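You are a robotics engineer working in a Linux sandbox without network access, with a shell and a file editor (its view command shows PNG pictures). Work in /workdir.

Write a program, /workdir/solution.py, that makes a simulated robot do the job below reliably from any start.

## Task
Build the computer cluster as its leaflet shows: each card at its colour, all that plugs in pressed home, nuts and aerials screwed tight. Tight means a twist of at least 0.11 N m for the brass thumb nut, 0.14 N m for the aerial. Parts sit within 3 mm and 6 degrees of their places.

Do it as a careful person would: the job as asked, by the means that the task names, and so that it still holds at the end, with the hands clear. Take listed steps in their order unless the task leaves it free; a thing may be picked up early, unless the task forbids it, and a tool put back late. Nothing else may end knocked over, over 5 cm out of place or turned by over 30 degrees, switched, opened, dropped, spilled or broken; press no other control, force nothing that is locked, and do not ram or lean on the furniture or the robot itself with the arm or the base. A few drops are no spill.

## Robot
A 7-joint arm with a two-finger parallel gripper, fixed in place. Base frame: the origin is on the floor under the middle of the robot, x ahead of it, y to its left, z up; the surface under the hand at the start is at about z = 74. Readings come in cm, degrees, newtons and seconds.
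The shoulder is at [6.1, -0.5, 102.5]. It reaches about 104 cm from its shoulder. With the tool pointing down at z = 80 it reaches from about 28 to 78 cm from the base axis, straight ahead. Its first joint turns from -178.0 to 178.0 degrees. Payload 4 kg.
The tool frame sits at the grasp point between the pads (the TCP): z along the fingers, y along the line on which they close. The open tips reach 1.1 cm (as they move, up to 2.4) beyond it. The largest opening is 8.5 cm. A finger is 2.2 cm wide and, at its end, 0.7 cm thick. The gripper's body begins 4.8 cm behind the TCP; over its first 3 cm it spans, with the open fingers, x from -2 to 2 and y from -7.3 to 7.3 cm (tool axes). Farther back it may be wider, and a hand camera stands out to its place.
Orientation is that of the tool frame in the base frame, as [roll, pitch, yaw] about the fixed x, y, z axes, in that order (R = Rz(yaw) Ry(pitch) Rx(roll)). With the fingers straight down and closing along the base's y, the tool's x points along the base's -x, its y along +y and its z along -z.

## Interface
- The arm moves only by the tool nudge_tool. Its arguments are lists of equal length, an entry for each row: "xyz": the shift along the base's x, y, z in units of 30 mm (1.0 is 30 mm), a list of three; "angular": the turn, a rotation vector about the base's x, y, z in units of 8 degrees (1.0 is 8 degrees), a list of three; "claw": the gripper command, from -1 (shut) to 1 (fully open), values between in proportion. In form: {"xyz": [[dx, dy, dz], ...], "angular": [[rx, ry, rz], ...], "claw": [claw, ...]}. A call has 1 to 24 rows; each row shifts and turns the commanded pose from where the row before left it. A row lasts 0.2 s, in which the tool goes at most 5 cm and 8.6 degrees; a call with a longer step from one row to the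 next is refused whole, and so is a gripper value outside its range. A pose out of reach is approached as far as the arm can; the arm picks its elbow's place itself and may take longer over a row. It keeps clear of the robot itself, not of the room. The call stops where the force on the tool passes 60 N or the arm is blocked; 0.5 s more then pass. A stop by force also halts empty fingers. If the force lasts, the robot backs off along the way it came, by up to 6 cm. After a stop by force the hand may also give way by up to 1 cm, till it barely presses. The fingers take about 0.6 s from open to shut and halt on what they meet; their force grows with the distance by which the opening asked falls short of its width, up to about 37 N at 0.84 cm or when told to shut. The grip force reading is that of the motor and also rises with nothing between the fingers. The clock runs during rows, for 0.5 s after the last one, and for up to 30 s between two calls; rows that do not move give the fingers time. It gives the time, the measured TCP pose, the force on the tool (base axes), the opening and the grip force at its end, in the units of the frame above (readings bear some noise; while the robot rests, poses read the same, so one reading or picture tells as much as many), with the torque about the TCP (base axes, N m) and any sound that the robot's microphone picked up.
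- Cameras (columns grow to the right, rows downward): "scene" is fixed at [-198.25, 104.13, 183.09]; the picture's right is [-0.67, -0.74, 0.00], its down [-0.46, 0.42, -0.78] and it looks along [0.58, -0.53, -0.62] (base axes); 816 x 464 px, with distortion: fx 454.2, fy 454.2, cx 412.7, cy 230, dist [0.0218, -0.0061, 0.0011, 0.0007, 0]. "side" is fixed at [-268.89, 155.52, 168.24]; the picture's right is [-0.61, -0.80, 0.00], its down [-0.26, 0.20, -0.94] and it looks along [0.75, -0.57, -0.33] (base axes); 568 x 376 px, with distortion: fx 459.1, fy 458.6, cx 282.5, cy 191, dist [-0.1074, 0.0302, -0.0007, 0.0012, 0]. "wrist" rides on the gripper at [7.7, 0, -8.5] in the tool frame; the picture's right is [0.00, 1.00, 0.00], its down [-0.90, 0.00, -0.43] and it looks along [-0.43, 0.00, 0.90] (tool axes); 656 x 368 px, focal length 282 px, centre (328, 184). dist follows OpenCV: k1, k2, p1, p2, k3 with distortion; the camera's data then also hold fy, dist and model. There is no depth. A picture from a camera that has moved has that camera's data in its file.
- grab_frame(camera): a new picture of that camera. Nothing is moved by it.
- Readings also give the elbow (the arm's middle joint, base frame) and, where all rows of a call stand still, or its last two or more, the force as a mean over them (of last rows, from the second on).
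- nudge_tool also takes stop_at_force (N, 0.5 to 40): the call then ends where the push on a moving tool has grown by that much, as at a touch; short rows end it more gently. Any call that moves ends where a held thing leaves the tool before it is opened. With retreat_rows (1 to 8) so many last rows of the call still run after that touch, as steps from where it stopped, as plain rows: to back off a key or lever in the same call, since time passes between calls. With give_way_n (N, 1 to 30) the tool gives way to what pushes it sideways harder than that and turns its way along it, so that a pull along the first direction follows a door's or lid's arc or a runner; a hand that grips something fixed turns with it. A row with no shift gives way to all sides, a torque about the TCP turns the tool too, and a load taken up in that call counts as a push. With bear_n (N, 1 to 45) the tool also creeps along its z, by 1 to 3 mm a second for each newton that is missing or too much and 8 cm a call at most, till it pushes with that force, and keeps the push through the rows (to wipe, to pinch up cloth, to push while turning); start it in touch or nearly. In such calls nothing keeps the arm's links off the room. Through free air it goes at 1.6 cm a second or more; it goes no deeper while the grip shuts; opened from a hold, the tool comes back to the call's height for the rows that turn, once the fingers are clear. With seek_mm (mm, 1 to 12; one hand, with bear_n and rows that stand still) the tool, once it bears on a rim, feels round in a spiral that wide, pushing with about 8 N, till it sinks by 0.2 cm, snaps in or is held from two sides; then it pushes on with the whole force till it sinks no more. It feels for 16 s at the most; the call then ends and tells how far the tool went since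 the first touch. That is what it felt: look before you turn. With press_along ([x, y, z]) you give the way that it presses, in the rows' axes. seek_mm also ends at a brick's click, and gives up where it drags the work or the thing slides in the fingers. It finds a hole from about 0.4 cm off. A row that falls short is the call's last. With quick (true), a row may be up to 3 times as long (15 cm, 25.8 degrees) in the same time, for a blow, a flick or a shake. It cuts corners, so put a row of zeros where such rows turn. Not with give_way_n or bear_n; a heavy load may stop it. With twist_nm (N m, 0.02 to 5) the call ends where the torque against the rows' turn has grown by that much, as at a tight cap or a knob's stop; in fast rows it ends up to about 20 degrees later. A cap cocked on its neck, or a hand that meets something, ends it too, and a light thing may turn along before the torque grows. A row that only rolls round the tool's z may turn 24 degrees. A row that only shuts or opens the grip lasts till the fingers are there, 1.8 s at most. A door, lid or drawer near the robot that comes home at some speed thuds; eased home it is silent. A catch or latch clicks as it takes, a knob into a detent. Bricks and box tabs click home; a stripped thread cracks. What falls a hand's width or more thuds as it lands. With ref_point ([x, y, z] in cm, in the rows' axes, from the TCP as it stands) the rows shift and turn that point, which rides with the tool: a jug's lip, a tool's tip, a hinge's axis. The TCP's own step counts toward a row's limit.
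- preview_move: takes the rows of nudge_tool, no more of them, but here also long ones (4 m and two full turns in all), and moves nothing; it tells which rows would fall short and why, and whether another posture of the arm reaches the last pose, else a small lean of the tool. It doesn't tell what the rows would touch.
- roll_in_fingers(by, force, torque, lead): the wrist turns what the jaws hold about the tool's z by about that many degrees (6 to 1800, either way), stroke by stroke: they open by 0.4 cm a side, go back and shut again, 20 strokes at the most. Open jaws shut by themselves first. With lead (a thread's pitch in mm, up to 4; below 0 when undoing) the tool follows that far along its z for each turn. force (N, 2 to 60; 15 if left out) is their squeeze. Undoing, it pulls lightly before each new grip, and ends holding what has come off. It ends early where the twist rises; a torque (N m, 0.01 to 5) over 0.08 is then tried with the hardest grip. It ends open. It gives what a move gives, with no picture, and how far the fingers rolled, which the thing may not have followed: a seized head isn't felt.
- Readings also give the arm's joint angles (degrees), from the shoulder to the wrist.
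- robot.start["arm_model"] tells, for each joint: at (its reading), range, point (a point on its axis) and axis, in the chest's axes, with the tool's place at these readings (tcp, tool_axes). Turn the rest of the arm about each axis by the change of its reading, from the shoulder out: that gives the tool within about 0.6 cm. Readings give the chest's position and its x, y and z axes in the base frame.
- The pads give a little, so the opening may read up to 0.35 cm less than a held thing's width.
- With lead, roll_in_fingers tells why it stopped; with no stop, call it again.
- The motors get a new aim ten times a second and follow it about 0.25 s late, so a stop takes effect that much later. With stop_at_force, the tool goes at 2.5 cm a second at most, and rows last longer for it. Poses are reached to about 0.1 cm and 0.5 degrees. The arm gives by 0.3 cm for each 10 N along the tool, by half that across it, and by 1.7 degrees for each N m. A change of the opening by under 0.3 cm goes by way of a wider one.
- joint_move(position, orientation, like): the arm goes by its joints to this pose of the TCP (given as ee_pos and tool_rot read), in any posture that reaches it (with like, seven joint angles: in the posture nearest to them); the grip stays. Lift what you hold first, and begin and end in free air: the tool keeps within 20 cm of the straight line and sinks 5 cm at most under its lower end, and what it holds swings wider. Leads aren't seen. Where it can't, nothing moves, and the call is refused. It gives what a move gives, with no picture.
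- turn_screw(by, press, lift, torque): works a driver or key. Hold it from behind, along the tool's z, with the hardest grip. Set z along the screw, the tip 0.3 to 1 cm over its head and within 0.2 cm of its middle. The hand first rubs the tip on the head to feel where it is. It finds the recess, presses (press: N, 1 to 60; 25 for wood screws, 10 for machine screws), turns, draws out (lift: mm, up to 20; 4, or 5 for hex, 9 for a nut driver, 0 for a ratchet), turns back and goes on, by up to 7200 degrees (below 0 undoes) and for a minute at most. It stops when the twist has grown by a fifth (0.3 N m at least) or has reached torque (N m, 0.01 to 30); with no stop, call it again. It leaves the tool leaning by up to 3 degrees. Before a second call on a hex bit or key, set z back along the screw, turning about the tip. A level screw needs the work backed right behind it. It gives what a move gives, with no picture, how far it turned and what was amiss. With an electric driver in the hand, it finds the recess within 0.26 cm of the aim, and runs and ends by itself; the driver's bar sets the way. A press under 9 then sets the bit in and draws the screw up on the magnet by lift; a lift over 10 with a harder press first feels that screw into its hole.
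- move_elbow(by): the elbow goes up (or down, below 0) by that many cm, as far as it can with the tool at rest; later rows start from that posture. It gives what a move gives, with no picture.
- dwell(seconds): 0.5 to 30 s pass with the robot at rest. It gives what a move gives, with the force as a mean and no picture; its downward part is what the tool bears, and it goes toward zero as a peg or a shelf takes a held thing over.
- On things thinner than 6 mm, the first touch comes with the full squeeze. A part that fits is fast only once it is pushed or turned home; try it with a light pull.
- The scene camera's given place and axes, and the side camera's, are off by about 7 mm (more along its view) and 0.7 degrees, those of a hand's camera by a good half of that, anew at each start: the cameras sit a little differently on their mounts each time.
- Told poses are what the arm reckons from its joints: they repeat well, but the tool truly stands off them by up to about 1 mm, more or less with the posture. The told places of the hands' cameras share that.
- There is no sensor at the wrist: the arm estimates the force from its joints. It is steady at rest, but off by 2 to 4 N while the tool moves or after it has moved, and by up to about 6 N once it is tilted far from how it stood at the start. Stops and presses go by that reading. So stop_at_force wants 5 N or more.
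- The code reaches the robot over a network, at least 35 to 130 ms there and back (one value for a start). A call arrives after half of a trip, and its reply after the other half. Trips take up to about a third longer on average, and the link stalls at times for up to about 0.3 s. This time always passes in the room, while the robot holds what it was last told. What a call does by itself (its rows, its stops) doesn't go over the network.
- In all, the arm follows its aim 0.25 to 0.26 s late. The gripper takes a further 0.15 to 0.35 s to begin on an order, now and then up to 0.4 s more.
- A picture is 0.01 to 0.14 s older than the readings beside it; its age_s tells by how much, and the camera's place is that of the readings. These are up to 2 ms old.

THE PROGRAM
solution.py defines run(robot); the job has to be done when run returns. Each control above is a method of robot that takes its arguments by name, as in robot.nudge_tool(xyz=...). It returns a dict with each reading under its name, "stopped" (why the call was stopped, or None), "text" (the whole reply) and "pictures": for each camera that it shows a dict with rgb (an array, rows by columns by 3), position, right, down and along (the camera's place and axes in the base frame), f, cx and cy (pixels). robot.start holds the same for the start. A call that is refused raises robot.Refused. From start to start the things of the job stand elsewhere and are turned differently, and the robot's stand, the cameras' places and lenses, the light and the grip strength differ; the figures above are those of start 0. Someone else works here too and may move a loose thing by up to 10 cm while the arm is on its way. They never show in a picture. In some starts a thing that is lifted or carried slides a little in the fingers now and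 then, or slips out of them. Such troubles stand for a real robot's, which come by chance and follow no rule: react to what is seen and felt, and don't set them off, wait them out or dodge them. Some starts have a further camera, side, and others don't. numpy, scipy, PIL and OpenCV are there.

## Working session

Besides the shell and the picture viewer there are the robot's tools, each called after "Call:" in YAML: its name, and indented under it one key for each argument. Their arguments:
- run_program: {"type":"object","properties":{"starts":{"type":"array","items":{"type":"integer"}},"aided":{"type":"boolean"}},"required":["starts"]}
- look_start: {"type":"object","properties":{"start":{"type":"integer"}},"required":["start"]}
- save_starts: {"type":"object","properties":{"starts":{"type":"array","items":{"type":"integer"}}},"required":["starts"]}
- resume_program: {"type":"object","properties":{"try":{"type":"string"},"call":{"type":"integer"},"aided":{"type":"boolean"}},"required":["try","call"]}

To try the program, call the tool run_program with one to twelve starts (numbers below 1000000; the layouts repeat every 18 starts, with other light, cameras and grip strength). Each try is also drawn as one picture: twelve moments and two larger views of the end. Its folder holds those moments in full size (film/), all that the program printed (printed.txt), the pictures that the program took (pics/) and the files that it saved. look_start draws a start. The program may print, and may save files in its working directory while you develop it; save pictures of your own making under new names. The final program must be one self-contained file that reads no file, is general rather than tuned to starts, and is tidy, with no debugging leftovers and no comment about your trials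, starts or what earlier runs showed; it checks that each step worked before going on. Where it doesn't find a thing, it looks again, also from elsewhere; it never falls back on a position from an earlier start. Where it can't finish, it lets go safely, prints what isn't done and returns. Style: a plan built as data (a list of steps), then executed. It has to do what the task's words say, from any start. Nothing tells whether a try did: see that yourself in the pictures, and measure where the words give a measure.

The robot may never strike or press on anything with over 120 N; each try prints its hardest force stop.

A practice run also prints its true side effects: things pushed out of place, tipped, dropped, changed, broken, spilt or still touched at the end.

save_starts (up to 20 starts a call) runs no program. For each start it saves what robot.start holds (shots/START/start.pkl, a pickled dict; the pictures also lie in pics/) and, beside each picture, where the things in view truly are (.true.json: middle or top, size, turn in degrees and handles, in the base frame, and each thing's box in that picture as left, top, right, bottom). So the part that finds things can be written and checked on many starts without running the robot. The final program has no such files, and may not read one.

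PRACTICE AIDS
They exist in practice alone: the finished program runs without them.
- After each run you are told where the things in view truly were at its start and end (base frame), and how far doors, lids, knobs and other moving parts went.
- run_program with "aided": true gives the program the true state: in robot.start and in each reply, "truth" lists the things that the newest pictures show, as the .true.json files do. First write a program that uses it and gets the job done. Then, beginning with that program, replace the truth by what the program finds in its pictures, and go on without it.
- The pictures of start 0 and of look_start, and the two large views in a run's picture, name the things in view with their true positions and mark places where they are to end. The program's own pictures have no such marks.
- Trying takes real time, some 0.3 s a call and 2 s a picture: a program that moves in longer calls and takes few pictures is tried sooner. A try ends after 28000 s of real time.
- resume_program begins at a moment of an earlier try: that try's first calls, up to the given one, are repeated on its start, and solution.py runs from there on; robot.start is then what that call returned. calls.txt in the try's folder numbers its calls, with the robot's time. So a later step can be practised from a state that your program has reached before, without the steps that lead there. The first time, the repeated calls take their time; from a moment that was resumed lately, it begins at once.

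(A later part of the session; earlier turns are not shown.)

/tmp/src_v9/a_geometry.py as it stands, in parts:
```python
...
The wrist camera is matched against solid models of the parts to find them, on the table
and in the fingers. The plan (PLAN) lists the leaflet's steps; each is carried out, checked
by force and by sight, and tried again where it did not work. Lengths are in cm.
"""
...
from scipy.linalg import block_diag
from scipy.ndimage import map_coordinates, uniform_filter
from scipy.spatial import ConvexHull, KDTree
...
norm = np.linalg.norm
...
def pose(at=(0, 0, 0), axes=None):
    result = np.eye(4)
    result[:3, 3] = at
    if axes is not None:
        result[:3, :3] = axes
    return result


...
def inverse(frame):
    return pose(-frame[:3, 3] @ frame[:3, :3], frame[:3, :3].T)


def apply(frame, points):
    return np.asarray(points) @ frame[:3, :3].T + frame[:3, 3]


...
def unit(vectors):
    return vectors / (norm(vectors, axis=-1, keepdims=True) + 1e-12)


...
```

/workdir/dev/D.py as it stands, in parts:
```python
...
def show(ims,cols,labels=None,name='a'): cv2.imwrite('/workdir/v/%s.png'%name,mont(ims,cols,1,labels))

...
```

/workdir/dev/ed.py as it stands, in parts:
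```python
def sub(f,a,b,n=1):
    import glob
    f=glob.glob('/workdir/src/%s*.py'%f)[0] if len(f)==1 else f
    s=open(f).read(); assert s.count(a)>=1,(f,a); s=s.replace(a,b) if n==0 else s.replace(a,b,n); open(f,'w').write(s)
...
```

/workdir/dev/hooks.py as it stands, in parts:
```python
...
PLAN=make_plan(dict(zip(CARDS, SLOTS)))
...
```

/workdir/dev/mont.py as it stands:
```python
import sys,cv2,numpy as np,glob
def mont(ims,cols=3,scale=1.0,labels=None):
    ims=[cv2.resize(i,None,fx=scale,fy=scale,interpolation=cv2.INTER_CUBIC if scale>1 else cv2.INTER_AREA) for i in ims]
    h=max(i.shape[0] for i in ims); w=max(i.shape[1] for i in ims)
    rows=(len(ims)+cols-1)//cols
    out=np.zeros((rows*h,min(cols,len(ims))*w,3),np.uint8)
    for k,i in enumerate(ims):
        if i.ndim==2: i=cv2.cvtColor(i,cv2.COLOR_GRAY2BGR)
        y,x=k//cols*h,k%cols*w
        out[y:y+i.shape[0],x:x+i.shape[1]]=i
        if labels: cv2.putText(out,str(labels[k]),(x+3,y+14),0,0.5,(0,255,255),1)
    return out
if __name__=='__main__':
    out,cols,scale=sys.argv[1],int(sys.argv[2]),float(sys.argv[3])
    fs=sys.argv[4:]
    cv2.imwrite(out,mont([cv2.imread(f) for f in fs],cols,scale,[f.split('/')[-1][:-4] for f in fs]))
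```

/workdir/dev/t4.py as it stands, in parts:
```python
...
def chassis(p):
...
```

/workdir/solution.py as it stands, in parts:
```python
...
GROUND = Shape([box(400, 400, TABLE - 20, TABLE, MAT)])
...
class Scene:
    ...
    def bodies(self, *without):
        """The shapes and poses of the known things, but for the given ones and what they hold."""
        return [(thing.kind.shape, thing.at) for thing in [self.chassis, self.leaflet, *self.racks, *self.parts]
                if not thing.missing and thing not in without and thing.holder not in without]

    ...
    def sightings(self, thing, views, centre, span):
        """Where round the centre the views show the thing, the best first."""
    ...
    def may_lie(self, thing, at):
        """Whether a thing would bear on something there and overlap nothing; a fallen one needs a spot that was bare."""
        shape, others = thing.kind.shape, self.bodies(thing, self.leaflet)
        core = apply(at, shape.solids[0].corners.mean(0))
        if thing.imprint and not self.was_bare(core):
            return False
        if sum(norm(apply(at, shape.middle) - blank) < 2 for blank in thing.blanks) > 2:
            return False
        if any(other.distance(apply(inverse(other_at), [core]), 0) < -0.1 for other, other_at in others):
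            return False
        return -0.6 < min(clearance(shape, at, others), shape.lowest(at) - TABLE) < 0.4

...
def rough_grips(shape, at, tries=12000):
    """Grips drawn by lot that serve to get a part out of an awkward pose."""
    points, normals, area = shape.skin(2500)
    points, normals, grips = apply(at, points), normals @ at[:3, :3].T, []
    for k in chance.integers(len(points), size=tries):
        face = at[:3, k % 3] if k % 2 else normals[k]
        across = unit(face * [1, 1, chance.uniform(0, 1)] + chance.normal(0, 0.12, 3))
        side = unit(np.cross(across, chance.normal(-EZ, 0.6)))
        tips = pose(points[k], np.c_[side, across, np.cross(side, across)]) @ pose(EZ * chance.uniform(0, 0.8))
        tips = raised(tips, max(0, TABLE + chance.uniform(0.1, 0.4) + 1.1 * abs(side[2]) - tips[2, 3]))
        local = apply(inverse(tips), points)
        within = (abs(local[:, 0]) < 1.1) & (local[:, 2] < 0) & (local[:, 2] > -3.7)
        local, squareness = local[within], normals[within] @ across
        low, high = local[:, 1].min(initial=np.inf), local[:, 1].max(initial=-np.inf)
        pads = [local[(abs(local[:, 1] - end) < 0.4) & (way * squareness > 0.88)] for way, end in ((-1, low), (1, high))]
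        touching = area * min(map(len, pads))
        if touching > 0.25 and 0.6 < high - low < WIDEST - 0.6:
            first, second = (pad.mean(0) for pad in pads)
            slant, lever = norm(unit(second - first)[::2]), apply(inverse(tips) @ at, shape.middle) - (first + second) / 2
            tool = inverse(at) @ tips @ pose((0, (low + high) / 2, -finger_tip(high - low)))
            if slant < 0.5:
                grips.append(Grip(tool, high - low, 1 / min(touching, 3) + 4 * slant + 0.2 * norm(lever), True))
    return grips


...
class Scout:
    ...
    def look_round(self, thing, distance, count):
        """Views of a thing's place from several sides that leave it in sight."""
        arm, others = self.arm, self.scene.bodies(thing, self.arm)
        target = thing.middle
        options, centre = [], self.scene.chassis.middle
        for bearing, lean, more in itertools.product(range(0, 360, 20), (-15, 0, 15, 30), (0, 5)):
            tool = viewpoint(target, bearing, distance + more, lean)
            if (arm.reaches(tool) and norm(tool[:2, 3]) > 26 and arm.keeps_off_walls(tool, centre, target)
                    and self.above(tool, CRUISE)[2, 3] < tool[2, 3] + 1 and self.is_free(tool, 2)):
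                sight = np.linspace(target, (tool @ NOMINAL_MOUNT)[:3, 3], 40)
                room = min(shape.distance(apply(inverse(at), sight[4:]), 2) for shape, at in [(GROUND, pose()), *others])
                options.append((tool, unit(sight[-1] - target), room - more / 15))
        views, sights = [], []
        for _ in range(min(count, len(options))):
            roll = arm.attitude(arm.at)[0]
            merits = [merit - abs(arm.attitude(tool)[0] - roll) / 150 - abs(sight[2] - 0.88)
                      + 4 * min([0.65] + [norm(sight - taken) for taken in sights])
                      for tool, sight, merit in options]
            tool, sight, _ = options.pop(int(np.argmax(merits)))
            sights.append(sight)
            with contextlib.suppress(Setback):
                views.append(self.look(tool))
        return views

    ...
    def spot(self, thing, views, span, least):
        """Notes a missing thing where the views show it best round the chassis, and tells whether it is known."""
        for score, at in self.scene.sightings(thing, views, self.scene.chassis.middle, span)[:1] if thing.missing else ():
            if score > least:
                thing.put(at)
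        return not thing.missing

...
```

```bash
cd /workdir; sed -n 60,200p src/a_geometry.py; sed -n 1,220p src/c_vision.py
```

```text
    step = step_between(first, second)
    return norm(step[:3]), np.degrees(norm(step[3:]))


def raised(frame, height):
    return pose(EZ * height) @ frame


def unit(vectors):
    return vectors / (norm(vectors, axis=-1, keepdims=True) + 1e-12)


def aligned(frame, axis, target, pivot):
    """The frame turned about the pivot by the least that takes the axis to the target."""
    rotation = Rotation.align_vectors(target, axis)[0].as_matrix()
    return pose(pivot, rotation) @ pose(-pivot) @ frame


def bearing_of(vector):
    return np.degrees(np.arctan2(vector[1], vector[0]))


def beyond(corners, spots):
    """How far the spots lie outside the corners' outline, as seen from above."""
    sides = ConvexHull(corners[:, :2]).equations
    return (spots[:, :2] @ sides[:, :2].T + sides[:, 2]).max(1)


def spread_along(runs, count):
    """For points spread evenly along the runs, how far along its run each lies, and on which one."""
    ends = np.r_[0, np.cumsum(norm(runs, axis=1))]
    share, run = np.modf(np.interp((np.arange(count) + 0.5) * ends[-1] / count, ends, np.arange(len(ends))))
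    return share[:, None], run.astype(int)


class Solid:
    """A convex body between two counter-clockwise rings of corners."""

    def __init__(self, lower, upper, paint, rounded=False):
        count = len(lower)
        self.paint, self.rounded = paint, rounded
        self.corners = np.vstack([lower, upper]).astype(float)
        ring = np.arange(count)
        onward = (ring + 1) % count
        triples = self.corners[np.vstack([np.c_[ring, onward, ring + count],
                                          [2, 1, 0], [count, count + 1, count + 2]])]
        normals = unit(np.cross(triples[:, 1] - triples[:, 0], triples[:, 2] - triples[:, 0]))
        self.planes = np.c_[normals, -(normals * triples[:, 0]).sum(1)]
        self.edges = self.corners[np.vstack([np.c_[ring, onward], np.c_[ring, onward] + count,
                                             np.c_[onward, onward + count]])]
        self.edge_normals = normals[np.vstack([np.c_[ring, np.full(count, count)],
                                               np.c_[ring, np.full(count, count + 1)],
                                               np.c_[ring, onward]])]
        self.outline_only = np.r_[np.zeros(2 * count, bool), np.full(count, rounded)]

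    def placed(self, at):
        return Solid(*np.split(apply(at, self.corners), 2), self.paint, self.rounded)


def box(width, depth, bottom, top, paint, x=0.0, y=0.0):
    ring = np.array([[-1, -1], [1, -1], [1, 1], [-1, 1]]) * [width / 2, depth / 2] + [x, y]
    return Solid(np.c_[ring, [bottom] * 4], np.c_[ring, [top] * 4], paint)


def rod(diameter, bottom, top, paint, x=0.0, y=0.0, sides=12, top_diameter=None):
    """A prism or cone; with more than six sides it stands for a round one."""
    angles = np.arange(sides) * 2 * np.pi / sides
    ring = np.c_[np.cos(angles), np.sin(angles)] / 2
    upper = ring * (top_diameter or diameter) + [x, y]
    return Solid(np.c_[ring * diameter + [x, y], [bottom] * sides], np.c_[upper, [top] * sides],
                 paint, rounded=sides > 6)


def slab(width, section, paint):
    """A convex section in the y-z plane, drawn out along x."""
    ring = np.array(section)[ConvexHull(section).vertices]
    return Solid(*(np.c_[[side * width / 2] * len(ring), ring] for side in (-1, 1)), paint)


def pocket(width, depth, wall, bottom, top, paint, x=0.0, y=0.0):
    """Four walls round an opening of the given width and depth."""
    return [solid for side in (-1, 1) for solid in (
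        box(wall, depth + 2 * wall, bottom, top, paint, x + side * (width + wall) / 2, y),
        box(width, wall, bottom, top, paint, x, y + side * (depth + wall) / 2))]


class Shape:
    """Several solids as one rigid body, in arrays."""
    FACES = 14

    def __init__(self, solids):
        self.solids = solids
        self.planes = np.array([np.resize(s.planes, (self.FACES, 4)) for s in solids])
        self.corners = np.array([np.resize(s.corners, (2 * self.FACES, 3)) for s in solids])
        self.edges = np.vstack([s.edges for s in solids])
        self.edge_normals = np.vstack([s.edge_normals for s in solids])
        self.outline_only = np.concatenate([s.outline_only for s in solids])
        self.edge_solid = np.repeat(np.arange(len(solids)), [len(s.edges) for s in solids])
        self.paints = np.array([s.paint for s in solids], float)
        self.low, self.high = self.corners.min((0, 1)), self.corners.max((0, 1))
        self.middle = (self.low + self.high) / 2
        self.radius = norm(self.high - self.middle)

    @cached_property
    def dots(self):
        """Points all along the edges."""
        return np.vstack([np.linspace(start, end, min(int(norm(end - start) * 3) + 1, 60), False)
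                          for start, end in self.edges])

    def skin(self, count):
        """Points all over the surface, their normals, and the area that each stands for."""
        hulls = [ConvexHull(solid.corners) for solid in self.solids]
        triangles = np.vstack([hull.points[hull.simplices] for hull in hulls])
        areas = np.cross(*(triangles[:, k] - triangles[:, 0] for k in (1, 2))) / 2
        _, which = spread_along(areas, count)
        points = np.einsum("nc,nck->nk", chance.dirichlet([0.9] * 3, count), triangles[which])
        normals = np.vstack([hull.equations[:, :3] for hull in hulls])[which]
        bare = [self.distance(point[None], 1) > 0 for point in points + 0.001 * normals]
        return points[bare], normals[bare], norm(areas, axis=1).sum() / count

    def lowest(self, at):
        return apply(at, self.corners)[..., 2].min()

    def distance(self, points, limit):
        """How near the points come (below 0 if inside), or the limit if they stay farther off."""
        points = points[((points > self.low - limit) & (points < self.high + limit)).all(1)]
        point, solid = np.nonzero(((points[:, None] > self.corners.min(1) - limit)
                                   & (points[:, None] < self.corners.max(1) + limit)).all(2))
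        planes = self.planes[solid]
        outside = np.einsum("nfk,nk->nf", planes[..., :3], points[point]) + planes[..., 3]
        return outside.max(1).min(initial=limit)


def clearance(shape, at, bodies, limit=1.0):
    """The gap between a shape and bodies, which are (shape, pose) pairs, up to the limit."""
    for other, other_at in bodies:
        relative = inverse(other_at) @ at
        if norm(apply(relative, shape.middle) - other.middle) < shape.radius + other.radius + limit:
            limit = other.distance(apply(relative, shape.dots), limit)
            limit = shape.distance(apply(inverse(relative), other.dots), limit)
    return limit

# ---------------------------------------------------------------- matching models to pictures

NOMINAL_MOUNT = pose((7.68, 0, -8.47)) @ turn(EY, -25.49) @ turn(EZ, 90)


@dataclass
class Lens:
    """How the wrist camera differs from what is told: its place on the mount and its colour cast."""
    offset: np.ndarray = field(default_factory=pose)
    gain: np.ndarray = field(default_factory=lambda: np.ones(3, np.float32))


def shaded(colour, upward):
    """The colour of a face whose normal points upward by so much."""
    dimming = 1 - np.clip(upward, -0.3, 1)
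    return np.maximum(colour - dimming * (0.38 * colour + 25), 5)


def tone(colours):
    """Logarithmic brightness and chroma."""
    logs = np.log(colours + 15)
    brightness = logs @ np.full(3, 1 / 3, np.float32)
    return brightness, logs - brightness[..., None]


def likeness(colours, paint):
    """From 0 to 1, how well the colours pass for the paint in some light."""
    brightness, chroma = tone(colours)
    brightest, hue = tone(paint)
    darkest = tone(shaded(paint, 0))[0]
    hue = hue * np.clip((chroma * hue).sum(-1) / ((hue * hue).sum(-1) + 1e-6), 0.8, 2)[..., None]
    leeway = 0.025 + 0.15 * norm(hue, axis=-1) + 3 * np.exp(-brightness) + 360 * np.exp(-2 * brightest)
    off_hue = norm(chroma - hue, axis=-1) / leeway
    off_light = (brightness - np.clip(brightness, darkest - 0.3, brightest + 0.3)) / 0.2
    return np.exp(-(off_hue ** 2 + off_light ** 2) / 2)


def likeness_in_glare(colours, paint):
    """The likeness, allowing that bright colours may be washed out by a reflection."""
    bright = colours.max(-1, keepdims=True) > 200
    return np.max([likeness(np.maximum(colours - bright * np.float32(veil), 0), paint) * (1 - veil / 500)
                   for veil in (0, 50, 100, 150)], axis=0)


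@lru_cache(maxsize=None)
def likeness_table(paint, measure=likeness):
    """The likeness of 64 x 64 x 64 colours to a paint, from 0 to 255."""
    return np.uint8(255 * measure(5 * np.indices((64,) * 3, np.float32).reshape(3, -1).T, np.float32(paint[:3])))


class View:
    """A wrist picture, with the told pose of its camera and the fingers that show in it."""

    def __init__(self, picture, opening, lens):
        self.rgb = picture["rgb"]
        self.focal = picture["f"]
        self.centre = np.array([picture["cx"], picture["cy"]]) - 0.5
        left, _, right = np.linalg.svd(np.c_[picture["right"], picture["down"], picture["along"]])
        self.told = pose(picture["position"], left @ right)
        self.tool = self.told @ inverse(NOMINAL_MOUNT)
        self.hand = hand_shape(round(opening, 1), False), self.tool
        self.lens = lens

    @property
    def camera(self):
        return self.told @ self.lens.offset

    @cached_property
    def smooth(self):
        return cv2.GaussianBlur(self.rgb * self.lens.gain, (0, 0), 0.6)

    @cached_property
    def colour_index(self):
        return np.int32(np.minimum(np.rint(self.smooth / 5), 63) @ np.float32([64 * 64, 64, 1]))

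    @cached_property
    def ridges(self):
        """From 0 to 1, how clearly each pixel lies on a sharp edge that runs across the picture."""
        slope = norm(np.gradient(cv2.blur(np.log(self.smooth + 15), (5, 1)), axis=0), axis=2)
        sharp = np.maximum(slope - cv2.blur(slope, (1, 7)), 0)
        return sharp / (cv2.dilate(sharp, np.ones((5, 1))) + 0.03)

    def pixels(self, local):
        """Pixels of points that are given in the camera's frame."""
        return local[..., :2] / np.maximum(local[..., 2:], 0.5) * self.focal + self.centre

    def project(self, points):
        return self.pixels(apply(inverse(self.camera), points))

    def rays(self, pixels):
        return np.c_[(pixels - self.centre) / self.focal, np.ones(len(pixels))]

    def at_height(self, pixels, height):
        camera = self.camera
        rays = self.rays(np.atleast_2d(pixels)) @ camera[:3, :3].T
        return camera[:3, 3] + rays * (height - camera[2, 3]) / np.minimum(rays[:, 2:], -1e-3)

    def inside(self, pixels, margin=3):
        size = np.array(self.rgb.shape[1::-1])
        return ((pixels > margin) & (pixels < size - 1 - margin)).all(-1)

    def colours(self, pixels):
        """Colours at an array (n, m, 2) of pixels."""
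        return cv2.remap(self.smooth, pixels.astype(np.float32), None, cv2.INTER_LINEAR,
                         borderMode=cv2.BORDER_REPLICATE)


class Tracer:
    """Casts a view's rays at bodies, which are (shape, pose) pairs."""

    def __init__(self, view, bodies):
        self.view = view
        bodies = bodies + [view.hand]
        to_camera = inverse(view.camera)
        self.up = to_camera[:3, 2]
        self.planes = np.vstack([s.planes @ inverse(to_camera @ at) for s, at in bodies]).T.astype(np.float32)
        corners = np.vstack([apply(to_camera @ at, s.corners) for s, at in bodies])
        pixels = view.pixels(corners)
        self.low, self.high = pixels.min(1), pixels.max(1)
        self.high[corners[..., 2].max(1) < 0.5] = -np.inf
        self.paints = np.vstack([s.paints for s, _ in bodies] + [MAT])

    def cast(self, pixels):
        """Depth, solid (-1 for none) and face normal at which each pixel's ray ends."""
        pixels = np.asarray(pixels, float)
        depth = np.full(len(pixels), np.inf)
        solid = np.full(len(pixels), -1)
        normal = np.tile(self.up, (len(pixels), 1))
        near = np.flatnonzero(((self.low < pixels.max(0, initial=-np.inf))
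                               & (self.high > pixels.min(0, initial=np.inf))).all(1))
        (x, y), (left, top), (right, bottom) = pixels.T, self.low[near].T[..., None], self.high[near].T[..., None]
        which, ray = np.nonzero((x > left) & (x < right) & (y > top) & (y < bottom))
        planes = self.planes.take(near[which], axis=2)
        across, down, _ = np.float32(self.view.rays(pixels)[ray].T)
        slope = planes[0] * across + planes[1] * down + planes[2] + 1e-12
        reach = -planes[3] / slope
        entries = np.where(slope < 0, reach, -np.inf)
        entry = entries.max(0)
        hits = np.flatnonzero((entry > 0) & (entry < np.where(slope > 0, reach, np.inf).min(0)))
        hits = hits[np.argsort(-entry[hits])]
        depth[ray[hits]], solid[ray[hits]] = entry[hits], near[which[hits]]
        normal[ray[hits]] = planes[:3, entries[:, hits].argmax(0), hits].T
        return depth, solid, normal

    def shades(self, pixels):
        """Expected colour, how sure that colour is, and the solid at each pixel."""
        _, solid, normal = self.cast(pixels)
        return shaded(self.paints[solid, :3], normal @ self.up[:, None]), self.paints[solid, 3], solid


class Outline:
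    """Points on those edges of a shape that a view should show, with the contrast expected."""

    def __init__(self, view, shape, at, others, spacing=4.0):
        self.view = view
        local = inverse(view.camera) @ at
        ends = apply(local, shape.edges)
        facing = np.einsum("efk,ek->ef", shape.edge_normals @ local[:3, :3].T, ends[:, 0]) < 0
        shown = facing.any(1) & ~(shape.outline_only & facing.all(1)) & (ends[..., 2].min(1) > 1)
        run = np.diff(view.pixels(ends), axis=1)[:, 0]
        length = norm(run, axis=1)
        counts = np.minimum(np.where(shown & (length > 1.5), np.ceil(length / spacing), 0), 150)
        counts = counts.astype(int)
        edge = np.repeat(np.arange(len(counts)), counts)
        share = (np.arange(len(edge)) - (np.cumsum(counts) - counts)[edge] + 0.5) / counts[edge]
        points = shape.edges[edge, 0] + share[:, None] * (shape.edges[edge, 1] - shape.edges[edge, 0])
        inside = view.inside(view.pixels(apply(local, points)))
        edge, points = edge[inside], points[inside]
        across = unit(run[edge, ::-1] * [1, -1])
        seen = apply(local, points)
        pixels = view.pixels(seen)
        tracer = Tracer(view, [(shape, at)] + others)
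        probes = pixels + np.array([-2.5, -0.8, 0.8, 2.5])[:, None, None] * across
        colour, sure, solid = (a.reshape((4, len(edge)) + a.shape[1:])
                               for a in tracer.shades(probes.reshape(-1, 2)))
        contrasts = np.diff(colour, axis=0)
        size, contrast = norm(contrasts[1], axis=1), unit(contrasts[1])
        rival = np.maximum((contrasts[0] * contrast).sum(1), (contrasts[2] * contrast).sum(1))
        inner = solid[1:3] == shape.edge_solid[edge]
        keep = ((tracer.cast(pixels)[0] > seen[:, 2] - 0.04) & inner.any(0) & (sure.min(0) >= 0)
                & (size > 15) & (rival < 0.7 * size))
        inward = np.where(inner[1], 1, -1)[:, None]
        self.points, self.across, self.contrast = points[keep], (across * inward)[keep], (contrast * inward)[keep]
        self.paints = shape.paints[shape.edge_solid[edge[keep]]]
        self.sure = (sure[1:3].min(0) * np.clip(size / 60 - 0.5, 0, 1))[keep]
        self.weight = np.clip(size / 80, 0.2, 1)[keep] * np.where(sure.min(0)[keep] > FINS[3], 1, 0.3)

    def match(self, at, reach):
        """Offset (pixels) from each point to the likeliest edge within reach, and its weight."""
        if not len(self.points):
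            return np.zeros(0), np.zeros(0)
        steps = np.arange(-reach - 1, reach + 1.1, 0.5)
        line = self.view.project(apply(at, self.points))[:, None] + steps[:, None] * self.across[:, None]
        along = self.across[:, None, ::-1] * [-1, 1]
        profile = sum(self.view.colours(line + k * along) for k in (-1.2, 0, 1.2)) / 3
        slope = profile[:, 2:] - profile[:, :-2]
        size, sure = norm(slope, axis=2), self.sure[:, None]
        agreement = np.einsum("nsk,nk->ns", slope, self.contrast) / (size + 1e-6)
        strength = size * (1 - sure + sure * np.clip(0.4 + 1.5 * agreement, 0, 1))
        left, middle, right, steps = strength[:, :-2], strength[:, 1:-1], strength[:, 2:], steps[2:-2]
        clarity = np.where((middle >= left) & (middle > right) & (middle > 5), middle / (middle + 15), 0)
        hue = tone(self.paints[:, None, :3])[1]
        vivid = norm(hue[:, 0], axis=1) > 0.3
        tint = (tone(profile[vivid, 4:])[1] * hue[vivid]).sum(2) / (hue[vivid] ** 2).sum(2)
        clarity[vivid] *= np.clip(2 * tint, 0.15, 1)
        best = (clarity * np.exp(-(steps / reach) ** 2)).argmax(1)
        left, middle, right, clarity = (a[np.arange(len(best)), best] for a in (left, middle, right, clarity))
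        fine = 0.25 * (right - left) / np.maximum(2 * middle - left - right, 1e-6)
        return steps[best] + np.clip(fine, -0.25, 0.25), clarity * self.weight

    def gradient(self, at):
        """The points in the base frame, and how each one's offset grows as it moves."""
        camera = self.view.camera
        points = apply(at, self.points)
        local = apply(inverse(camera), points)
        slope = np.c_[self.across, -(self.across * local[:, :2]).sum(1) / local[:, 2]]
        return points, (slope * self.view.focal / local[:, 2:]) @ camera[:3, :3].T
```

```bash
cd /workdir/dev; cat > e21.py <<'E'
from ed import *
sub('a',"from scipy.ndimage import map_coordinates, uniform_filter","from scipy.ndimage import uniform_filter")
sub('a',"""and in the fingers. The plan (PLAN) lists the leaflet's steps; each is carried out, checked
by force and by sight, and tried again where it did not work. Lengths are in cm.""","""and in the fingers. make_plan lists the leaflet's steps; each is carried out, checked by force,
sound and sight, and tried again where it did not work. Lengths are in cm.""")
sub('f','''"""Whether a thing would bear on something there and overlap nothing; a fallen one needs a spot that was bare."""''','''"""Whether a thing would bear on something there and overlap nothing; a fallen one needs a once bare spot."""''')
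sub('g',"""        pads = [local[(abs(local[:, 1] - end) < 0.4) & (way * squareness > 0.88)] for way, end in ((-1, low), (1, high))]
""","""        pads = [local[(abs(local[:, 1] - end) < 0.4) & (way * squareness > 0.88)]
                for way, end in ((-1, low), (1, high))]
""")
sub('g',"""            slant, lever = norm(unit(second - first)[::2]), apply(inverse(tips) @ at, shape.middle) - (first + second) / 2
""","""            slant = norm(unit(second - first)[::2])
            lever = apply(inverse(tips) @ at, shape.middle) - (first + second) / 2
""")
sub('h',"""        arm, others = self.arm, self.scene.bodies(thing, self.arm)
        target = thing.middle
        options, centre = [], self.scene.chassis.middle
""","""        arm, others = self.arm, self.scene.bodies(thing, self.arm) + [(GROUND, pose())]
        target, centre, options = thing.middle, self.scene.chassis.middle, []
""")
sub('h',"for shape, at in [(GROUND, pose()), *others])","for shape, at in others)")
sub('h',"""        for score, at in self.scene.sightings(thing, views, self.scene.chassis.middle, span)[:1] if thing.missing else ():
""","""        sightings = self.scene.sightings(thing, views, self.scene.chassis.middle, span) if thing.missing else []
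        for score, at in sightings[:1]:
""")
E
grep -q "make_plan lists" ../src/a_geometry.py || python e21.py; cd ..; python build.py final; awk 'length>120 {print FILENAME": "FNR": "length}' solution.py; python dev/lint.py; cp solution.py /tmp/final_v1.py
```

```text
2233 lines
['start ']
```

Call:
run_program:
  starts: [300,301,302,303,304,305,306,307,308,309]

```text
start 300: the program ran to its end; ended at 1313 s after 512 calls; force stops 0; side effects: none; picture: runs/023_start300/film.png
truly, at the start (base frame, cm): cluster chassis middle [41.7, 33.2, 79.6], turned -45.0 degrees; dust filter middle [68.4, 18.5, 77.9], turned -45.0 degrees; cluster fan middle [32.0, 22.9, 77.0], turned 141.0 degrees; locking bar middle [39.9, 9.0, 74.4], turned 137.0 degrees; red computer card middle [29.0, 55.1, 78.6], turned -45.0 degrees; boot stick middle [10.2, 46.4, 76.2], turned -45.0 degrees; yellow computer card middle [23.9, 60.2, 78.6], turned -45.0 degrees; boot stick middle [12.6, 44.0, 76.2], turned -45.0 degrees; green computer card middle [31.6, 52.6, 78.6], turned -45.0 degrees; boot stick middle [15.0, 41.6, 76.2], turned -45.0 degrees; blue computer card middle [26.5, 57.7, 78.6], turned -45.0 degrees; boot stick middle [17.4, 39.2, 76.2], turned -45.0 degrees; storage drive middle [62.8, 24.2, 78.3], turned -45.0 degrees; storage drive middle [65.6, 21.4, 78.3], turned -45.0 degrees; power module middle [57.6, 36.7, 75.7], turned 176.0 degrees; radio module middle [62.8, 1.7, 75.3], turned 121.0 degrees
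truly, at the end (base frame, cm): cluster chassis middle [41.7, 33.2, 79.6], turned -45.0 degrees; dust filter middle [32.3, 42.7, 78.6], turned -45.0 degrees; cluster fan middle [34.6, 40.5, 78.1], turned 135.0 degrees; locking bar middle [40.8, 32.2, 84.0], turned 135.0 degrees; red computer card middle [38.4, 36.6, 79.4], turned -45.0 degrees; boot stick middle [41.7, 35.4, 84.6], turned -45.0 degrees; yellow computer card middle [40.7, 34.3, 79.4], turned -45.0 degrees; boot stick middle [43.9, 33.1, 84.6], turned -45.0 degrees; green computer card middle [42.9, 32.1, 79.4], turned -46.0 degrees; boot stick middle [46.2, 30.8, 84.6], turned -45.0 degrees; blue computer card middle [45.2, 29.8, 79.4], turned -45.0 degrees; boot stick middle [39.4, 37.6, 84.6], turned -45.0 degrees; storage drive middle [49.1, 25.9, 79.0], turned -45.0 degrees; storage drive middle [51.2, 23.7, 79.0], turned -45.0 degrees; power module middle [33.2, 32.0, 76.9], turned -45.0 degrees; radio module middle [40.5, 24.7, 76.5], turned 135.0 degrees
The cluster is built.

start 301: the program ran to its end; ended at 1405 s after 544 calls; force stops 0; side effects: none; picture: runs/023_start301/film.png
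truly, at the start (base frame, cm): cluster chassis middle [48.8, 40.3, 79.6], turned -45.0 degrees; dust filter middle [75.5, 25.6, 77.9], turned -45.0 degrees; cluster fan middle [54.3, 53.3, 77.0], turned 23.0 degrees; locking bar middle [37.5, 29.0, 74.4], turned -45.0 degrees; red computer card middle [36.1, 62.2, 78.6], turned -45.0 degrees; boot stick middle [17.3, 53.5, 76.2], turned -45.0 degrees; yellow computer card middle [31.0, 67.3, 78.6], turned -45.0 degrees; boot stick middle [19.7, 51.1, 76.2], turned -45.0 degrees; green computer card middle [38.6, 59.7, 78.6], turned -45.0 degrees; boot stick middle [22.1, 48.6, 76.2], turned -45.0 degrees; blue computer card middle [33.5, 64.8, 78.6], turned -45.0 degrees; boot stick middle [24.5, 46.2, 76.2], turned -45.0 degrees; storage drive middle [69.9, 31.3, 78.3], turned -45.0 degrees; storage drive middle [72.7, 28.4, 78.3], turned -45.0 degrees; power module middle [69.2, 8.2, 75.7], turned -102.0 degrees; radio module middle [40.6, 30.1, 75.3], turned -45.0 degrees
truly, at the end (base frame, cm): cluster chassis middle [48.9, 40.3, 79.6], turned -45.0 degrees; dust filter middle [39.5, 49.8, 78.6], turned -45.0 degrees; cluster fan middle [41.7, 47.5, 78.1], turned 135.0 degrees; locking bar middle [47.9, 39.4, 84.0], turned -45.0 degrees; red computer card middle [45.6, 43.7, 79.4], turned -45.0 degrees; boot stick middle [51.1, 40.2, 84.6], turned -45.0 degrees; yellow computer card middle [47.9, 41.4, 79.4], turned -45.0 degrees; boot stick middle [53.3, 37.9, 84.6], turned -45.0 degrees; green computer card middle [50.1, 39.2, 79.4], turned -45.0 degrees; boot stick middle [46.6, 44.7, 84.6], turned -45.0 degrees; blue computer card middle [52.4, 36.9, 79.4], turned -45.0 degrees; boot stick middle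 [48.8, 42.5, 84.6], turned -45.0 degrees; storage drive middle [58.4, 30.9, 79.0], turned -45.0 degrees; storage drive middle [56.3, 33.0, 79.0], turned 135.0 degrees; power module middle [40.3, 39.1, 76.9], turned -45.0 degrees; radio module middle [47.7, 31.8, 76.5], turned 135.0 degrees
The cluster is built.

start 302: the program ran to its end; ended at 1406 s after 550 calls; force stops 0; side effects: none; picture: runs/023_start302/film.png
truly, at the start (base frame, cm): cluster chassis middle [41.7, 33.2, 79.6], turned -45.0 degrees; dust filter middle [68.4, 18.5, 77.9], turned -45.0 degrees; cluster fan middle [60.7, 3.3, 77.0], turned -152.0 degrees; locking bar middle [30.2, 20.0, 74.4], turned -41.0 degrees; red computer card middle [29.0, 55.1, 78.6], turned -45.0 degrees; boot stick middle [10.2, 46.4, 76.2], turned -45.0 degrees; yellow computer card middle [23.9, 60.2, 78.6], turned -45.0 degrees; boot stick middle [12.6, 44.0, 76.2], turned -45.0 degrees; green computer card middle [31.6, 52.6, 78.6], turned -45.0 degrees; boot stick middle [15.0, 41.6, 76.2], turned -45.0 degrees; blue computer card middle [26.5, 57.7, 78.6], turned -45.0 degrees; boot stick middle [17.4, 39.2, 76.2], turned -45.0 degrees; storage drive middle [62.8, 24.2, 78.3], turned -45.0 degrees; storage drive middle [65.6, 21.4, 78.3], turned -45.0 degrees; power module middle [74.6, 5.1, 75.7], turned 128.0 degrees; radio module middle [61.1, 34.7, 75.3], turned 166.0 degrees
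truly, at the end (base frame, cm): cluster chassis middle [41.7, 33.2, 79.6], turned -45.0 degrees; dust filter middle [32.3, 42.7, 78.6], turned -45.0 degrees; cluster fan middle [34.5, 40.4, 78.1], turned -45.0 degrees; locking bar middle [40.8, 32.2, 84.0], turned -45.0 degrees; red computer card middle [38.4, 36.6, 79.4], turned -45.0 degrees; boot stick middle [46.2, 30.8, 84.6], turned -45.0 degrees; yellow computer card middle [40.7, 34.3, 79.4], turned -45.0 degrees; boot stick middle [44.0, 33.1, 84.6], turned -45.0 degrees; green computer card middle [43.0, 32.1, 79.4], turned -45.0 degrees; boot stick middle [41.7, 35.4, 84.6], turned -45.0 degrees; blue computer card middle [45.2, 29.8, 79.4], turned -45.0 degrees; boot stick middle [39.4, 37.6, 84.6], turned -45.0 degrees; storage drive middle [49.1, 25.9, 79.0], turned -45.0 degrees; storage drive middle [51.2, 23.7, 79.0], turned -45.0 degrees; power module middle [33.2, 32.1, 76.9], turned 135.0 degrees; radio module middle [40.5, 24.7, 76.5], turned 135.0 degrees
The cluster is built.

start 303: the program ran to its end; ended at 1260 s after 611 calls; force stops 0; side effects: cl bar on the floor; picture: runs/023_start303/film.png
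truly, at the start (base frame, cm): cluster chassis middle [45.3, 36.8, 79.6], turned -45.0 degrees; dust filter middle [72.0, 22.1, 77.9], turned -45.0 degrees; cluster fan middle [77.9, 6.0, 77.0], turned -47.0 degrees; locking bar middle [34.9, 18.8, 74.4], turned -52.0 degrees; red computer card middle [32.5, 58.7, 78.6], turned -45.0 degrees; boot stick middle [13.7, 49.9, 76.2], turned -45.0 degrees; yellow computer card middle [27.5, 63.8, 78.6], turned -45.0 degrees; boot stick middle [16.1, 47.5, 76.2], turned -45.0 degrees; green computer card middle [35.1, 56.1, 78.6], turned -45.0 degrees; boot stick middle [18.5, 45.1, 76.2], turned -45.0 degrees; blue computer card middle [30.0, 61.2, 78.6], turned -45.0 degrees; boot stick middle [20.9, 42.7, 76.2], turned -45.0 degrees; storage drive middle [66.3, 27.7, 78.3], turned -45.0 degrees; storage drive middle [69.2, 24.9, 78.3], turned -45.0 degrees; power module middle [62.4, -3.2, 75.7], turned -142.0 degrees; radio module middle [47.4, 4.8, 75.3], turned 11.0 degrees
truly, at the end (base frame, cm): cluster chassis middle [45.3, 36.8, 79.6], turned -45.0 degrees; dust filter middle [35.8, 46.2, 78.6], turned -45.0 degrees; cluster fan middle [38.1, 44.0, 78.1], turned -45.0 degrees; locking bar middle [25.3, 13.8, 0.4], turned -178.0 degrees; red computer card middle [41.9, 40.2, 79.4], turned -45.0 degrees; boot stick middle [13.7, 49.9, 76.2], turned -45.0 degrees; yellow computer card middle [44.2, 37.9, 79.4], turned -45.0 degrees; boot stick middle [16.1, 47.5, 76.2], turned -45.0 degrees; green computer card middle [46.5, 35.6, 79.4], turned -45.0 degrees; boot stick middle [18.5, 45.1, 76.2], turned -45.0 degrees; blue computer card middle [48.7, 33.4, 79.4], turned -45.0 degrees; boot stick middle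 [20.9, 42.7, 76.2], turned -45.0 degrees; storage drive middle [54.7, 27.3, 79.0], turned -45.0 degrees; storage drive middle [52.6, 29.4, 79.0], turned -45.0 degrees; power module middle [36.7, 35.6, 76.9], turned -45.0 degrees; radio module middle [44.0, 28.2, 76.5], turned -45.0 degrees
fan: stopped in row 21: the held thing left the tool; the commanded pose is now the measured one
red card: it did not go in
locking bar: stopped in row 1: the held thing left the tool; the commanded pose is now the measured one
locking bar: no grip was found for it
locking bar: no grip was found for it
locking bar: no grip was found for it
locking bar: no grip was found for it
locking bar: no grip was found for it
locking bar: no grip was found for it
locking bar: no grip was found for it
locking bar: no grip was found for it
locking bar: no grip was found for it
locking bar: no grip was found for it
locking bar: no grip was found for it
Stopped, as the locking bar could not be put in. Not done: locking bar, thumb nut, thumb nut, boot stick, boot stick, boot stick, boot stick, aerial, aerial

start 304: the program ran to its end; ended at 1331 s after 527 calls; force stops 0; side effects: none; picture: runs/023_start304/film.png
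truly, at the start (base frame, cm): cluster chassis middle [45.3, 43.8, 79.6], turned -45.0 degrees; dust filter middle [72.0, 29.1, 77.9], turned -45.0 degrees; cluster fan middle [58.2, 50.3, 77.0], turned 45.0 degrees; locking bar middle [33.8, 31.5, 74.4], turned -24.0 degrees; red computer card middle [32.5, 65.7, 78.6], turned -45.0 degrees; boot stick middle [13.7, 57.0, 76.2], turned -45.0 degrees; yellow computer card middle [27.5, 70.8, 78.6], turned -45.0 degrees; boot stick middle [16.1, 54.6, 76.2], turned -45.0 degrees; green computer card middle [35.1, 63.2, 78.6], turned -45.0 degrees; boot stick middle [18.5, 52.2, 76.2], turned -45.0 degrees; blue computer card middle [30.0, 68.3, 78.6], turned -45.0 degrees; boot stick middle [20.9, 49.8, 76.2], turned -45.0 degrees; storage drive middle [66.3, 34.8, 78.3], turned -45.0 degrees; storage drive middle [69.2, 32.0, 78.3], turned -45.0 degrees; power module middle [64.5, 2.0, 75.7], turned -60.0 degrees; radio module middle [39.8, 21.3, 75.3], turned -145.0 degrees
truly, at the end (base frame, cm): cluster chassis middle [45.3, 43.9, 79.6], turned -45.0 degrees; dust filter middle [35.8, 53.3, 78.6], turned -45.0 degrees; cluster fan middle [38.1, 51.1, 78.1], turned -45.0 degrees; locking bar middle [44.3, 42.9, 84.0], turned 135.0 degrees; red computer card middle [41.9, 47.2, 79.4], turned -45.0 degrees; boot stick middle [42.9, 48.3, 84.6], turned -45.0 degrees; yellow computer card middle [44.2, 45.0, 79.4], turned -45.0 degrees; boot stick middle [49.7, 41.5, 84.6], turned -45.0 degrees; green computer card middle [46.5, 42.7, 79.4], turned -45.0 degrees; boot stick middle [45.2, 46.0, 84.6], turned -45.0 degrees; blue computer card middle [48.8, 40.5, 79.4], turned -45.0 degrees; boot stick middle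 [47.5, 43.8, 84.6], turned -45.0 degrees; storage drive middle [54.8, 34.4, 79.0], turned -45.0 degrees; storage drive middle [52.6, 36.5, 79.0], turned -45.0 degrees; power module middle [36.7, 42.6, 76.9], turned -45.0 degrees; radio module middle [44.1, 35.3, 76.5], turned 135.0 degrees
thumb nut: the fingers did not close on it as they should
The cluster is built.

start 305: the program ran to its end; ended at 1646 s after 628 calls; force stops 0; side effects: none; picture: runs/023_start305/film.png
truly, at the start (base frame, cm): cluster chassis middle [38.2, 43.8, 79.6], turned -45.0 degrees; dust filter middle [64.9, 29.1, 77.9], turned -45.0 degrees; cluster fan middle [77.1, 38.6, 77.0], turned -47.0 degrees; locking bar middle [9.9, 45.4, 74.4], turned -36.0 degrees; red computer card middle [25.5, 65.7, 78.6], turned -45.0 degrees; boot stick middle [6.6, 57.0, 76.2], turned -45.0 degrees; yellow computer card middle [20.4, 70.8, 78.6], turned -45.0 degrees; boot stick middle [9.1, 54.6, 76.2], turned -45.0 degrees; green computer card middle [28.0, 63.2, 78.6], turned -45.0 degrees; boot stick middle [11.5, 52.2, 76.2], turned -45.0 degrees; blue computer card middle [22.9, 68.3, 78.6], turned -45.0 degrees; boot stick middle [13.9, 49.8, 76.2], turned -45.0 degrees; storage drive middle [59.3, 34.8, 78.3], turned -45.0 degrees; storage drive middle [62.1, 32.0, 78.3], turned -45.0 degrees; power module middle [28.3, 30.7, 75.7], turned -28.0 degrees; radio module middle [58.0, 9.5, 75.3], turned -14.0 degrees
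truly, at the end (base frame, cm): cluster chassis middle [38.2, 43.8, 79.6], turned -45.0 degrees; dust filter middle [28.8, 53.3, 78.6], turned -45.0 degrees; cluster fan middle [31.0, 51.1, 78.1], turned -45.0 degrees; locking bar middle [37.2, 42.9, 84.0], turned -45.0 degrees; red computer card middle [34.9, 47.2, 79.4], turned -45.0 degrees; boot stick middle [38.2, 46.0, 84.7], turned -45.0 degrees; yellow computer card middle [37.2, 44.9, 79.4], turned -45.0 degrees; boot stick middle [42.6, 41.4, 84.6], turned -45.0 degrees; green computer card middle [39.4, 42.7, 79.4], turned -45.0 degrees; boot stick middle [40.4, 43.7, 84.6], turned -42.0 degrees; blue computer card middle [41.7, 40.4, 79.4], turned -45.0 degrees; boot stick middle [35.9, 48.2, 84.6], turned 135.0 degrees; storage drive middle [47.7, 34.4, 79.0], turned -45.0 degrees; storage drive middle [45.6, 36.5, 79.0], turned -45.0 degrees; power module middle [29.7, 42.7, 76.9], turned 136.0 degrees; radio module middle [37.0, 35.3, 76.5], turned 136.0 degrees
boot stick: stopped in row 5: the held thing left the tool; the commanded pose is now the measured one
boot stick: stopped in row 5: the held thing left the tool; the commanded pose is now the measured one
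The cluster is built.

start 306: the program ran to its end; ended at 1377 s after 522 calls; force stops 0; side effects: none; picture: runs/023_start306/film.png
truly, at the start (base frame, cm): cluster chassis middle [41.4, 45.3, 79.6], turned -58.0 degrees; dust filter middle [64.9, 29.1, 77.9], turned -45.0 degrees; cluster fan middle [32.8, 30.0, 77.0], turned -121.0 degrees; locking bar middle [11.9, 61.1, 74.4], turned 155.0 degrees; red computer card middle [25.5, 65.7, 78.6], turned -45.0 degrees; boot stick middle [6.6, 57.0, 76.2], turned -45.0 degrees; yellow computer card middle [20.4, 70.8, 78.6], turned -45.0 degrees; boot stick middle [9.1, 54.6, 76.2], turned -45.0 degrees; green computer card middle [28.0, 63.2, 78.6], turned -45.0 degrees; boot stick middle [11.5, 52.2, 76.2], turned -45.0 degrees; blue computer card middle [22.9, 68.3, 78.6], turned -45.0 degrees; boot stick middle [13.9, 49.8, 76.2], turned -45.0 degrees; storage drive middle [59.3, 34.8, 78.3], turned -45.0 degrees; storage drive middle [62.1, 32.0, 78.3], turned -45.0 degrees; power module middle [57.5, 9.7, 75.7], turned 84.0 degrees; brass thumb nut middle [25.7, 35.7, 74.6], turned -53.0 degrees
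truly, at the end (base frame, cm): cluster chassis middle [41.3, 45.2, 79.6], turned -58.0 degrees; dust filter middle [34.2, 56.5, 78.6], turned -58.0 degrees; cluster fan middle [35.9, 53.9, 78.1], turned 122.0 degrees; locking bar middle [40.2, 44.4, 84.0], turned 122.0 degrees; red computer card middle [38.9, 49.2, 79.4], turned -58.0 degrees; boot stick middle [41.8, 47.3, 84.6], turned -58.0 degrees; yellow computer card middle [40.6, 46.5, 79.4], turned -58.0 degrees; boot stick middle [43.5, 44.6, 84.6], turned -58.0 degrees; green computer card middle [42.3, 43.8, 79.4], turned -58.0 degrees; boot stick middle [45.2, 41.9, 84.6], turned -58.0 degrees; blue computer card middle [44.0, 41.1, 79.4], turned -58.0 degrees; boot stick middle [40.0, 50.0, 84.6], turned -58.0 degrees; storage drive middle [48.5, 33.9, 79.0], turned -58.0 degrees; storage drive middle [46.9, 36.4, 79.0], turned -58.0 degrees; power module middle [32.7, 45.9, 76.9], turned 122.0 degrees; radio module middle [38.3, 37.1, 76.5], turned -58.0 degrees
power module: the fingers did not close on it as they should
The cluster is built.

start 307: the program ran to its end; ended at 1520 s after 609 calls; force stops 0; side effects: none; picture: runs/023_start307/film.png
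truly, at the start (base frame, cm): cluster chassis middle [52.3, 36.8, 79.6], turned -45.0 degrees; dust filter middle [79.1, 22.1, 77.9], turned -45.0 degrees; cluster fan middle [63.6, 18.3, 77.0], turned -59.0 degrees; locking bar middle [37.7, 28.1, 74.4], turned -29.0 degrees; red computer card middle [39.6, 58.7, 78.6], turned -45.0 degrees; boot stick middle [20.8, 49.9, 76.2], turned -45.0 degrees; yellow computer card middle [34.5, 63.8, 78.6], turned -45.0 degrees; boot stick middle [23.2, 47.5, 76.2], turned -45.0 degrees; green computer card middle [42.2, 56.1, 78.6], turned -45.0 degrees; blue computer card middle [37.1, 61.2, 78.6], turned -45.0 degrees; boot stick middle [28.0, 42.7, 76.2], turned -45.0 degrees; storage drive middle [73.4, 27.7, 78.3], turned -45.0 degrees; storage drive middle [76.2, 24.9, 78.3], turned -45.0 degrees; power module middle [44.2, 20.5, 75.7], turned 176.0 degrees; radio module middle [73.1, 5.7, 75.3], turned -7.0 degrees; brass thumb nut middle [31.6, 54.7, 74.6], turned -129.0 degrees
truly, at the end (base frame, cm): cluster chassis middle [52.3, 36.7, 79.6], turned -45.0 degrees; dust filter middle [42.8, 46.1, 78.6], turned 135.0 degrees; cluster fan middle [45.1, 43.9, 78.1], turned -45.0 degrees; locking bar middle [51.3, 35.8, 84.0], turned -45.0 degrees; red computer card middle [49.0, 40.1, 79.4], turned -45.0 degrees; boot stick middle [54.5, 36.6, 84.6], turned -45.0 degrees; yellow computer card middle [51.3, 37.8, 79.4], turned -45.0 degrees; green computer card middle [53.6, 35.6, 79.4], turned -45.0 degrees; blue computer card middle [55.8, 33.3, 79.4], turned -45.0 degrees; boot stick middle [56.8, 34.4, 84.6], turned -45.0 degrees; storage drive middle [61.8, 27.3, 79.0], turned -45.0 degrees; storage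 drive middle [59.7, 29.4, 79.0], turned 135.0 degrees; power module middle [43.8, 35.5, 76.9], turned 135.0 degrees; radio module middle [51.2, 28.2, 76.5], turned -45.0 degrees; aerial middle [67.0, 32.6, 81.5], turned 47.0 degrees; brass thumb nut middle [56.9, 30.2, 85.1], turned 95.0 degrees
power module: the fingers did not close on it as they should
red card: it has slipped out
green card: it has slipped out
locking bar: stopped in row 1: the held thing left the tool; the commanded pose is now the measured one
The cluster is built.

start 308: the program ran to its end; ended at 1438 s after 570 calls; force stops 0; side effects: none; picture: runs/023_start308/film.png
truly, at the start (base frame, cm): cluster chassis middle [48.8, 40.3, 79.6], turned -45.0 degrees; dust filter middle [75.5, 25.6, 77.9], turned -45.0 degrees; cluster fan middle [72.1, 41.0, 77.0], turned -68.0 degrees; locking bar middle [34.9, 35.8, 74.4], turned 134.0 degrees; red computer card middle [36.1, 62.2, 78.6], turned -45.0 degrees; boot stick middle [17.3, 53.5, 76.2], turned -45.0 degrees; yellow computer card middle [31.0, 67.3, 78.6], turned -45.0 degrees; boot stick middle [19.7, 51.1, 76.2], turned -45.0 degrees; green computer card middle [38.6, 59.7, 78.6], turned -45.0 degrees; boot stick middle [22.1, 48.6, 76.2], turned -45.0 degrees; blue computer card middle [33.5, 64.8, 78.6], turned -45.0 degrees; boot stick middle [24.5, 46.2, 76.2], turned -45.0 degrees; storage drive middle [69.9, 31.3, 78.3], turned -45.0 degrees; storage drive middle [72.7, 28.4, 78.3], turned -45.0 degrees; power module middle [52.7, 11.8, 75.3], turned -58.0 degrees; brass thumb nut middle [26.0, 36.5, 74.6], turned 175.0 degrees
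truly, at the end (base frame, cm): cluster chassis middle [48.8, 40.3, 79.6], turned -45.0 degrees; dust filter middle [39.3, 49.8, 78.6], turned -45.0 degrees; cluster fan middle [41.6, 47.5, 78.1], turned -45.0 degrees; locking bar middle [47.9, 39.3, 84.0], turned -45.0 degrees; red computer card middle [45.5, 43.7, 79.4], turned -46.0 degrees; yellow computer card middle [47.7, 41.4, 79.4], turned -45.0 degrees; boot stick middle [53.2, 37.9, 84.6], turned -45.0 degrees; green computer card middle [50.0, 39.2, 79.4], turned -45.0 degrees; boot stick middle [51.0, 40.2, 84.6], turned -45.0 degrees; blue computer card middle [52.3, 36.9, 79.4], turned -45.0 degrees; boot stick middle [48.7, 42.4, 84.6], turned -45.0 degrees; storage drive middle [58.2, 30.8, 79.0], turned -45.0 degrees; storage drive middle [56.1, 33.0, 79.0], turned 135.0 degrees; power module middle [40.2, 39.1, 76.9], turned -45.0 degrees; radio module middle [47.5, 31.8, 76.5], turned 134.0 degrees; brass thumb nut middle [53.3, 33.8, 85.1], turned -141.0 degrees
The cluster is built.

start 309: the program ran to its end; ended at 1467 s after 550 calls; force stops 0; side effects: none; picture: runs/023_start309/film.png
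truly, at the start (base frame, cm): cluster chassis middle [41.7, 47.4, 79.6], turned -45.0 degrees; dust filter middle [68.4, 32.7, 77.9], turned -45.0 degrees; cluster fan middle [59.0, 21.1, 77.0], turned 81.0 degrees; locking bar middle [14.7, 48.8, 74.4], turned -33.0 degrees; red computer card middle [29.0, 69.3, 78.6], turned -45.0 degrees; yellow computer card middle [23.9, 74.4, 78.6], turned -45.0 degrees; green computer card middle [31.6, 66.7, 78.6], turned -45.0 degrees; blue computer card middle [26.5, 71.8, 78.6], turned -45.0 degrees; storage drive middle [62.8, 38.3, 78.3], turned -45.0 degrees; storage drive middle [65.6, 35.5, 78.3], turned -45.0 degrees; power module middle [44.9, 17.6, 75.7], turned -125.0 degrees; radio module middle [66.4, 11.2, 75.3], turned -141.0 degrees; brass thumb nut middle [36.0, 34.3, 74.6], turned 131.0 degrees; aerial middle [60.8, 25.5, 78.9], turned -45.0 degrees; brass thumb nut middle [37.9, 27.2, 74.6], turned 92.0 degrees; aerial middle [63.6, 22.6, 78.9], turned -45.0 degrees
truly, at the end (base frame, cm): cluster chassis middle [41.7, 47.3, 79.6], turned -45.0 degrees; dust filter middle [32.3, 56.8, 78.6], turned -45.0 degrees; cluster fan middle [34.5, 54.5, 78.1], turned -45.0 degrees; locking bar middle [40.8, 46.4, 84.0], turned -45.0 degrees; red computer card middle [38.4, 50.7, 79.4], turned -45.0 degrees; boot stick middle [41.7, 49.5, 84.6], turned -45.0 degrees; yellow computer card middle [40.7, 48.4, 79.4], turned -45.0 degrees; boot stick middle [39.4, 51.7, 84.6], turned -45.0 degrees; green computer card middle [42.9, 46.1, 79.4], turned -45.0 degrees; boot stick middle [43.9, 47.2, 84.6], turned -45.0 degrees; blue computer card middle [45.2, 43.9, 79.4], turned -45.0 degrees; boot stick middle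 [46.2, 44.9, 84.6], turned -45.0 degrees; storage drive middle [51.2, 37.8, 79.0], turned -45.0 degrees; storage drive middle [49.1, 39.9, 79.0], turned -45.0 degrees; power module middle [33.1, 46.1, 76.9], turned -46.0 degrees; radio module middle [40.5, 38.7, 76.5], turned -46.0 degrees
radio module: the fingers did not close on it as they should
radio module: it was not where it had been seen
The cluster is built.
```

```bash
cd /workdir/runs/023_start303; ls; ls pics | wc -l; head -3 calls.txt | cut -c1-300; grep -n "left the tool" calls.txt | cut -c1-300; cat ../../dev/pics.py
```

```text
calls.txt
film
film.png
pics
printed.txt
solution.py
416
1 1.6 s nudge_tool
2 1.7 s grab_frame
3 4.7 s nudge_tool
from D import *
# usage: pics.py cols run:pic ...
ims=[];lab=[];C={}
for a in sys.argv[2:]:
    r,ps=a.split(':'); r=r.replace('_','_start'); L=C.setdefault(r,None) or load_run(r)
    for p in ps.split(','):
        ims.append(np.ascontiguousarray(cv2.imdecode(L[int(p)]['p']['rgb'],1)[::-1,::-1,::-1])); lab.append(a.split(':')[0]+':'+p)
c=int(sys.argv[1]); k=min(1,2.1/c)
show([cv2.resize(i,None,fx=k,fy=k,interpolation=cv2.INTER_AREA) for i in ims],c,lab)
```

```bash
cd /workdir/dev; ls ../runs/023_start303/pics | head -4; cat > raw.py <<'E'
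from D import *
# raw.py cols run:from-to|list  (pictures saved by the runner)
ims=[];lab=[]
for a in sys.argv[2:]:
    r,ps=a.split(':'); F=sorted(glob.glob('/workdir/runs/%s/pics/*wrist.png'%r.replace('_','_start')))
    for p in (range(*map(int,ps.split('~'))) if '~' in ps else map(int,ps.split(','))):
        ims.append(np.ascontiguousarray(cv2.imread(F[p])[::-1,::-1])); lab.append('%s:%d'%(r[4:],p))
c=int(sys.argv[1]); k=min(1,2.1/c)
show([cv2.resize(i,None,fx=k,fy=k,interpolation=cv2.INTER_AREA) for i in ims],c,lab)
E
python raw.py 5 023_303:74~99
```

```text
000_scene.json
000_scene.png
000_side.json
000_side.png
```

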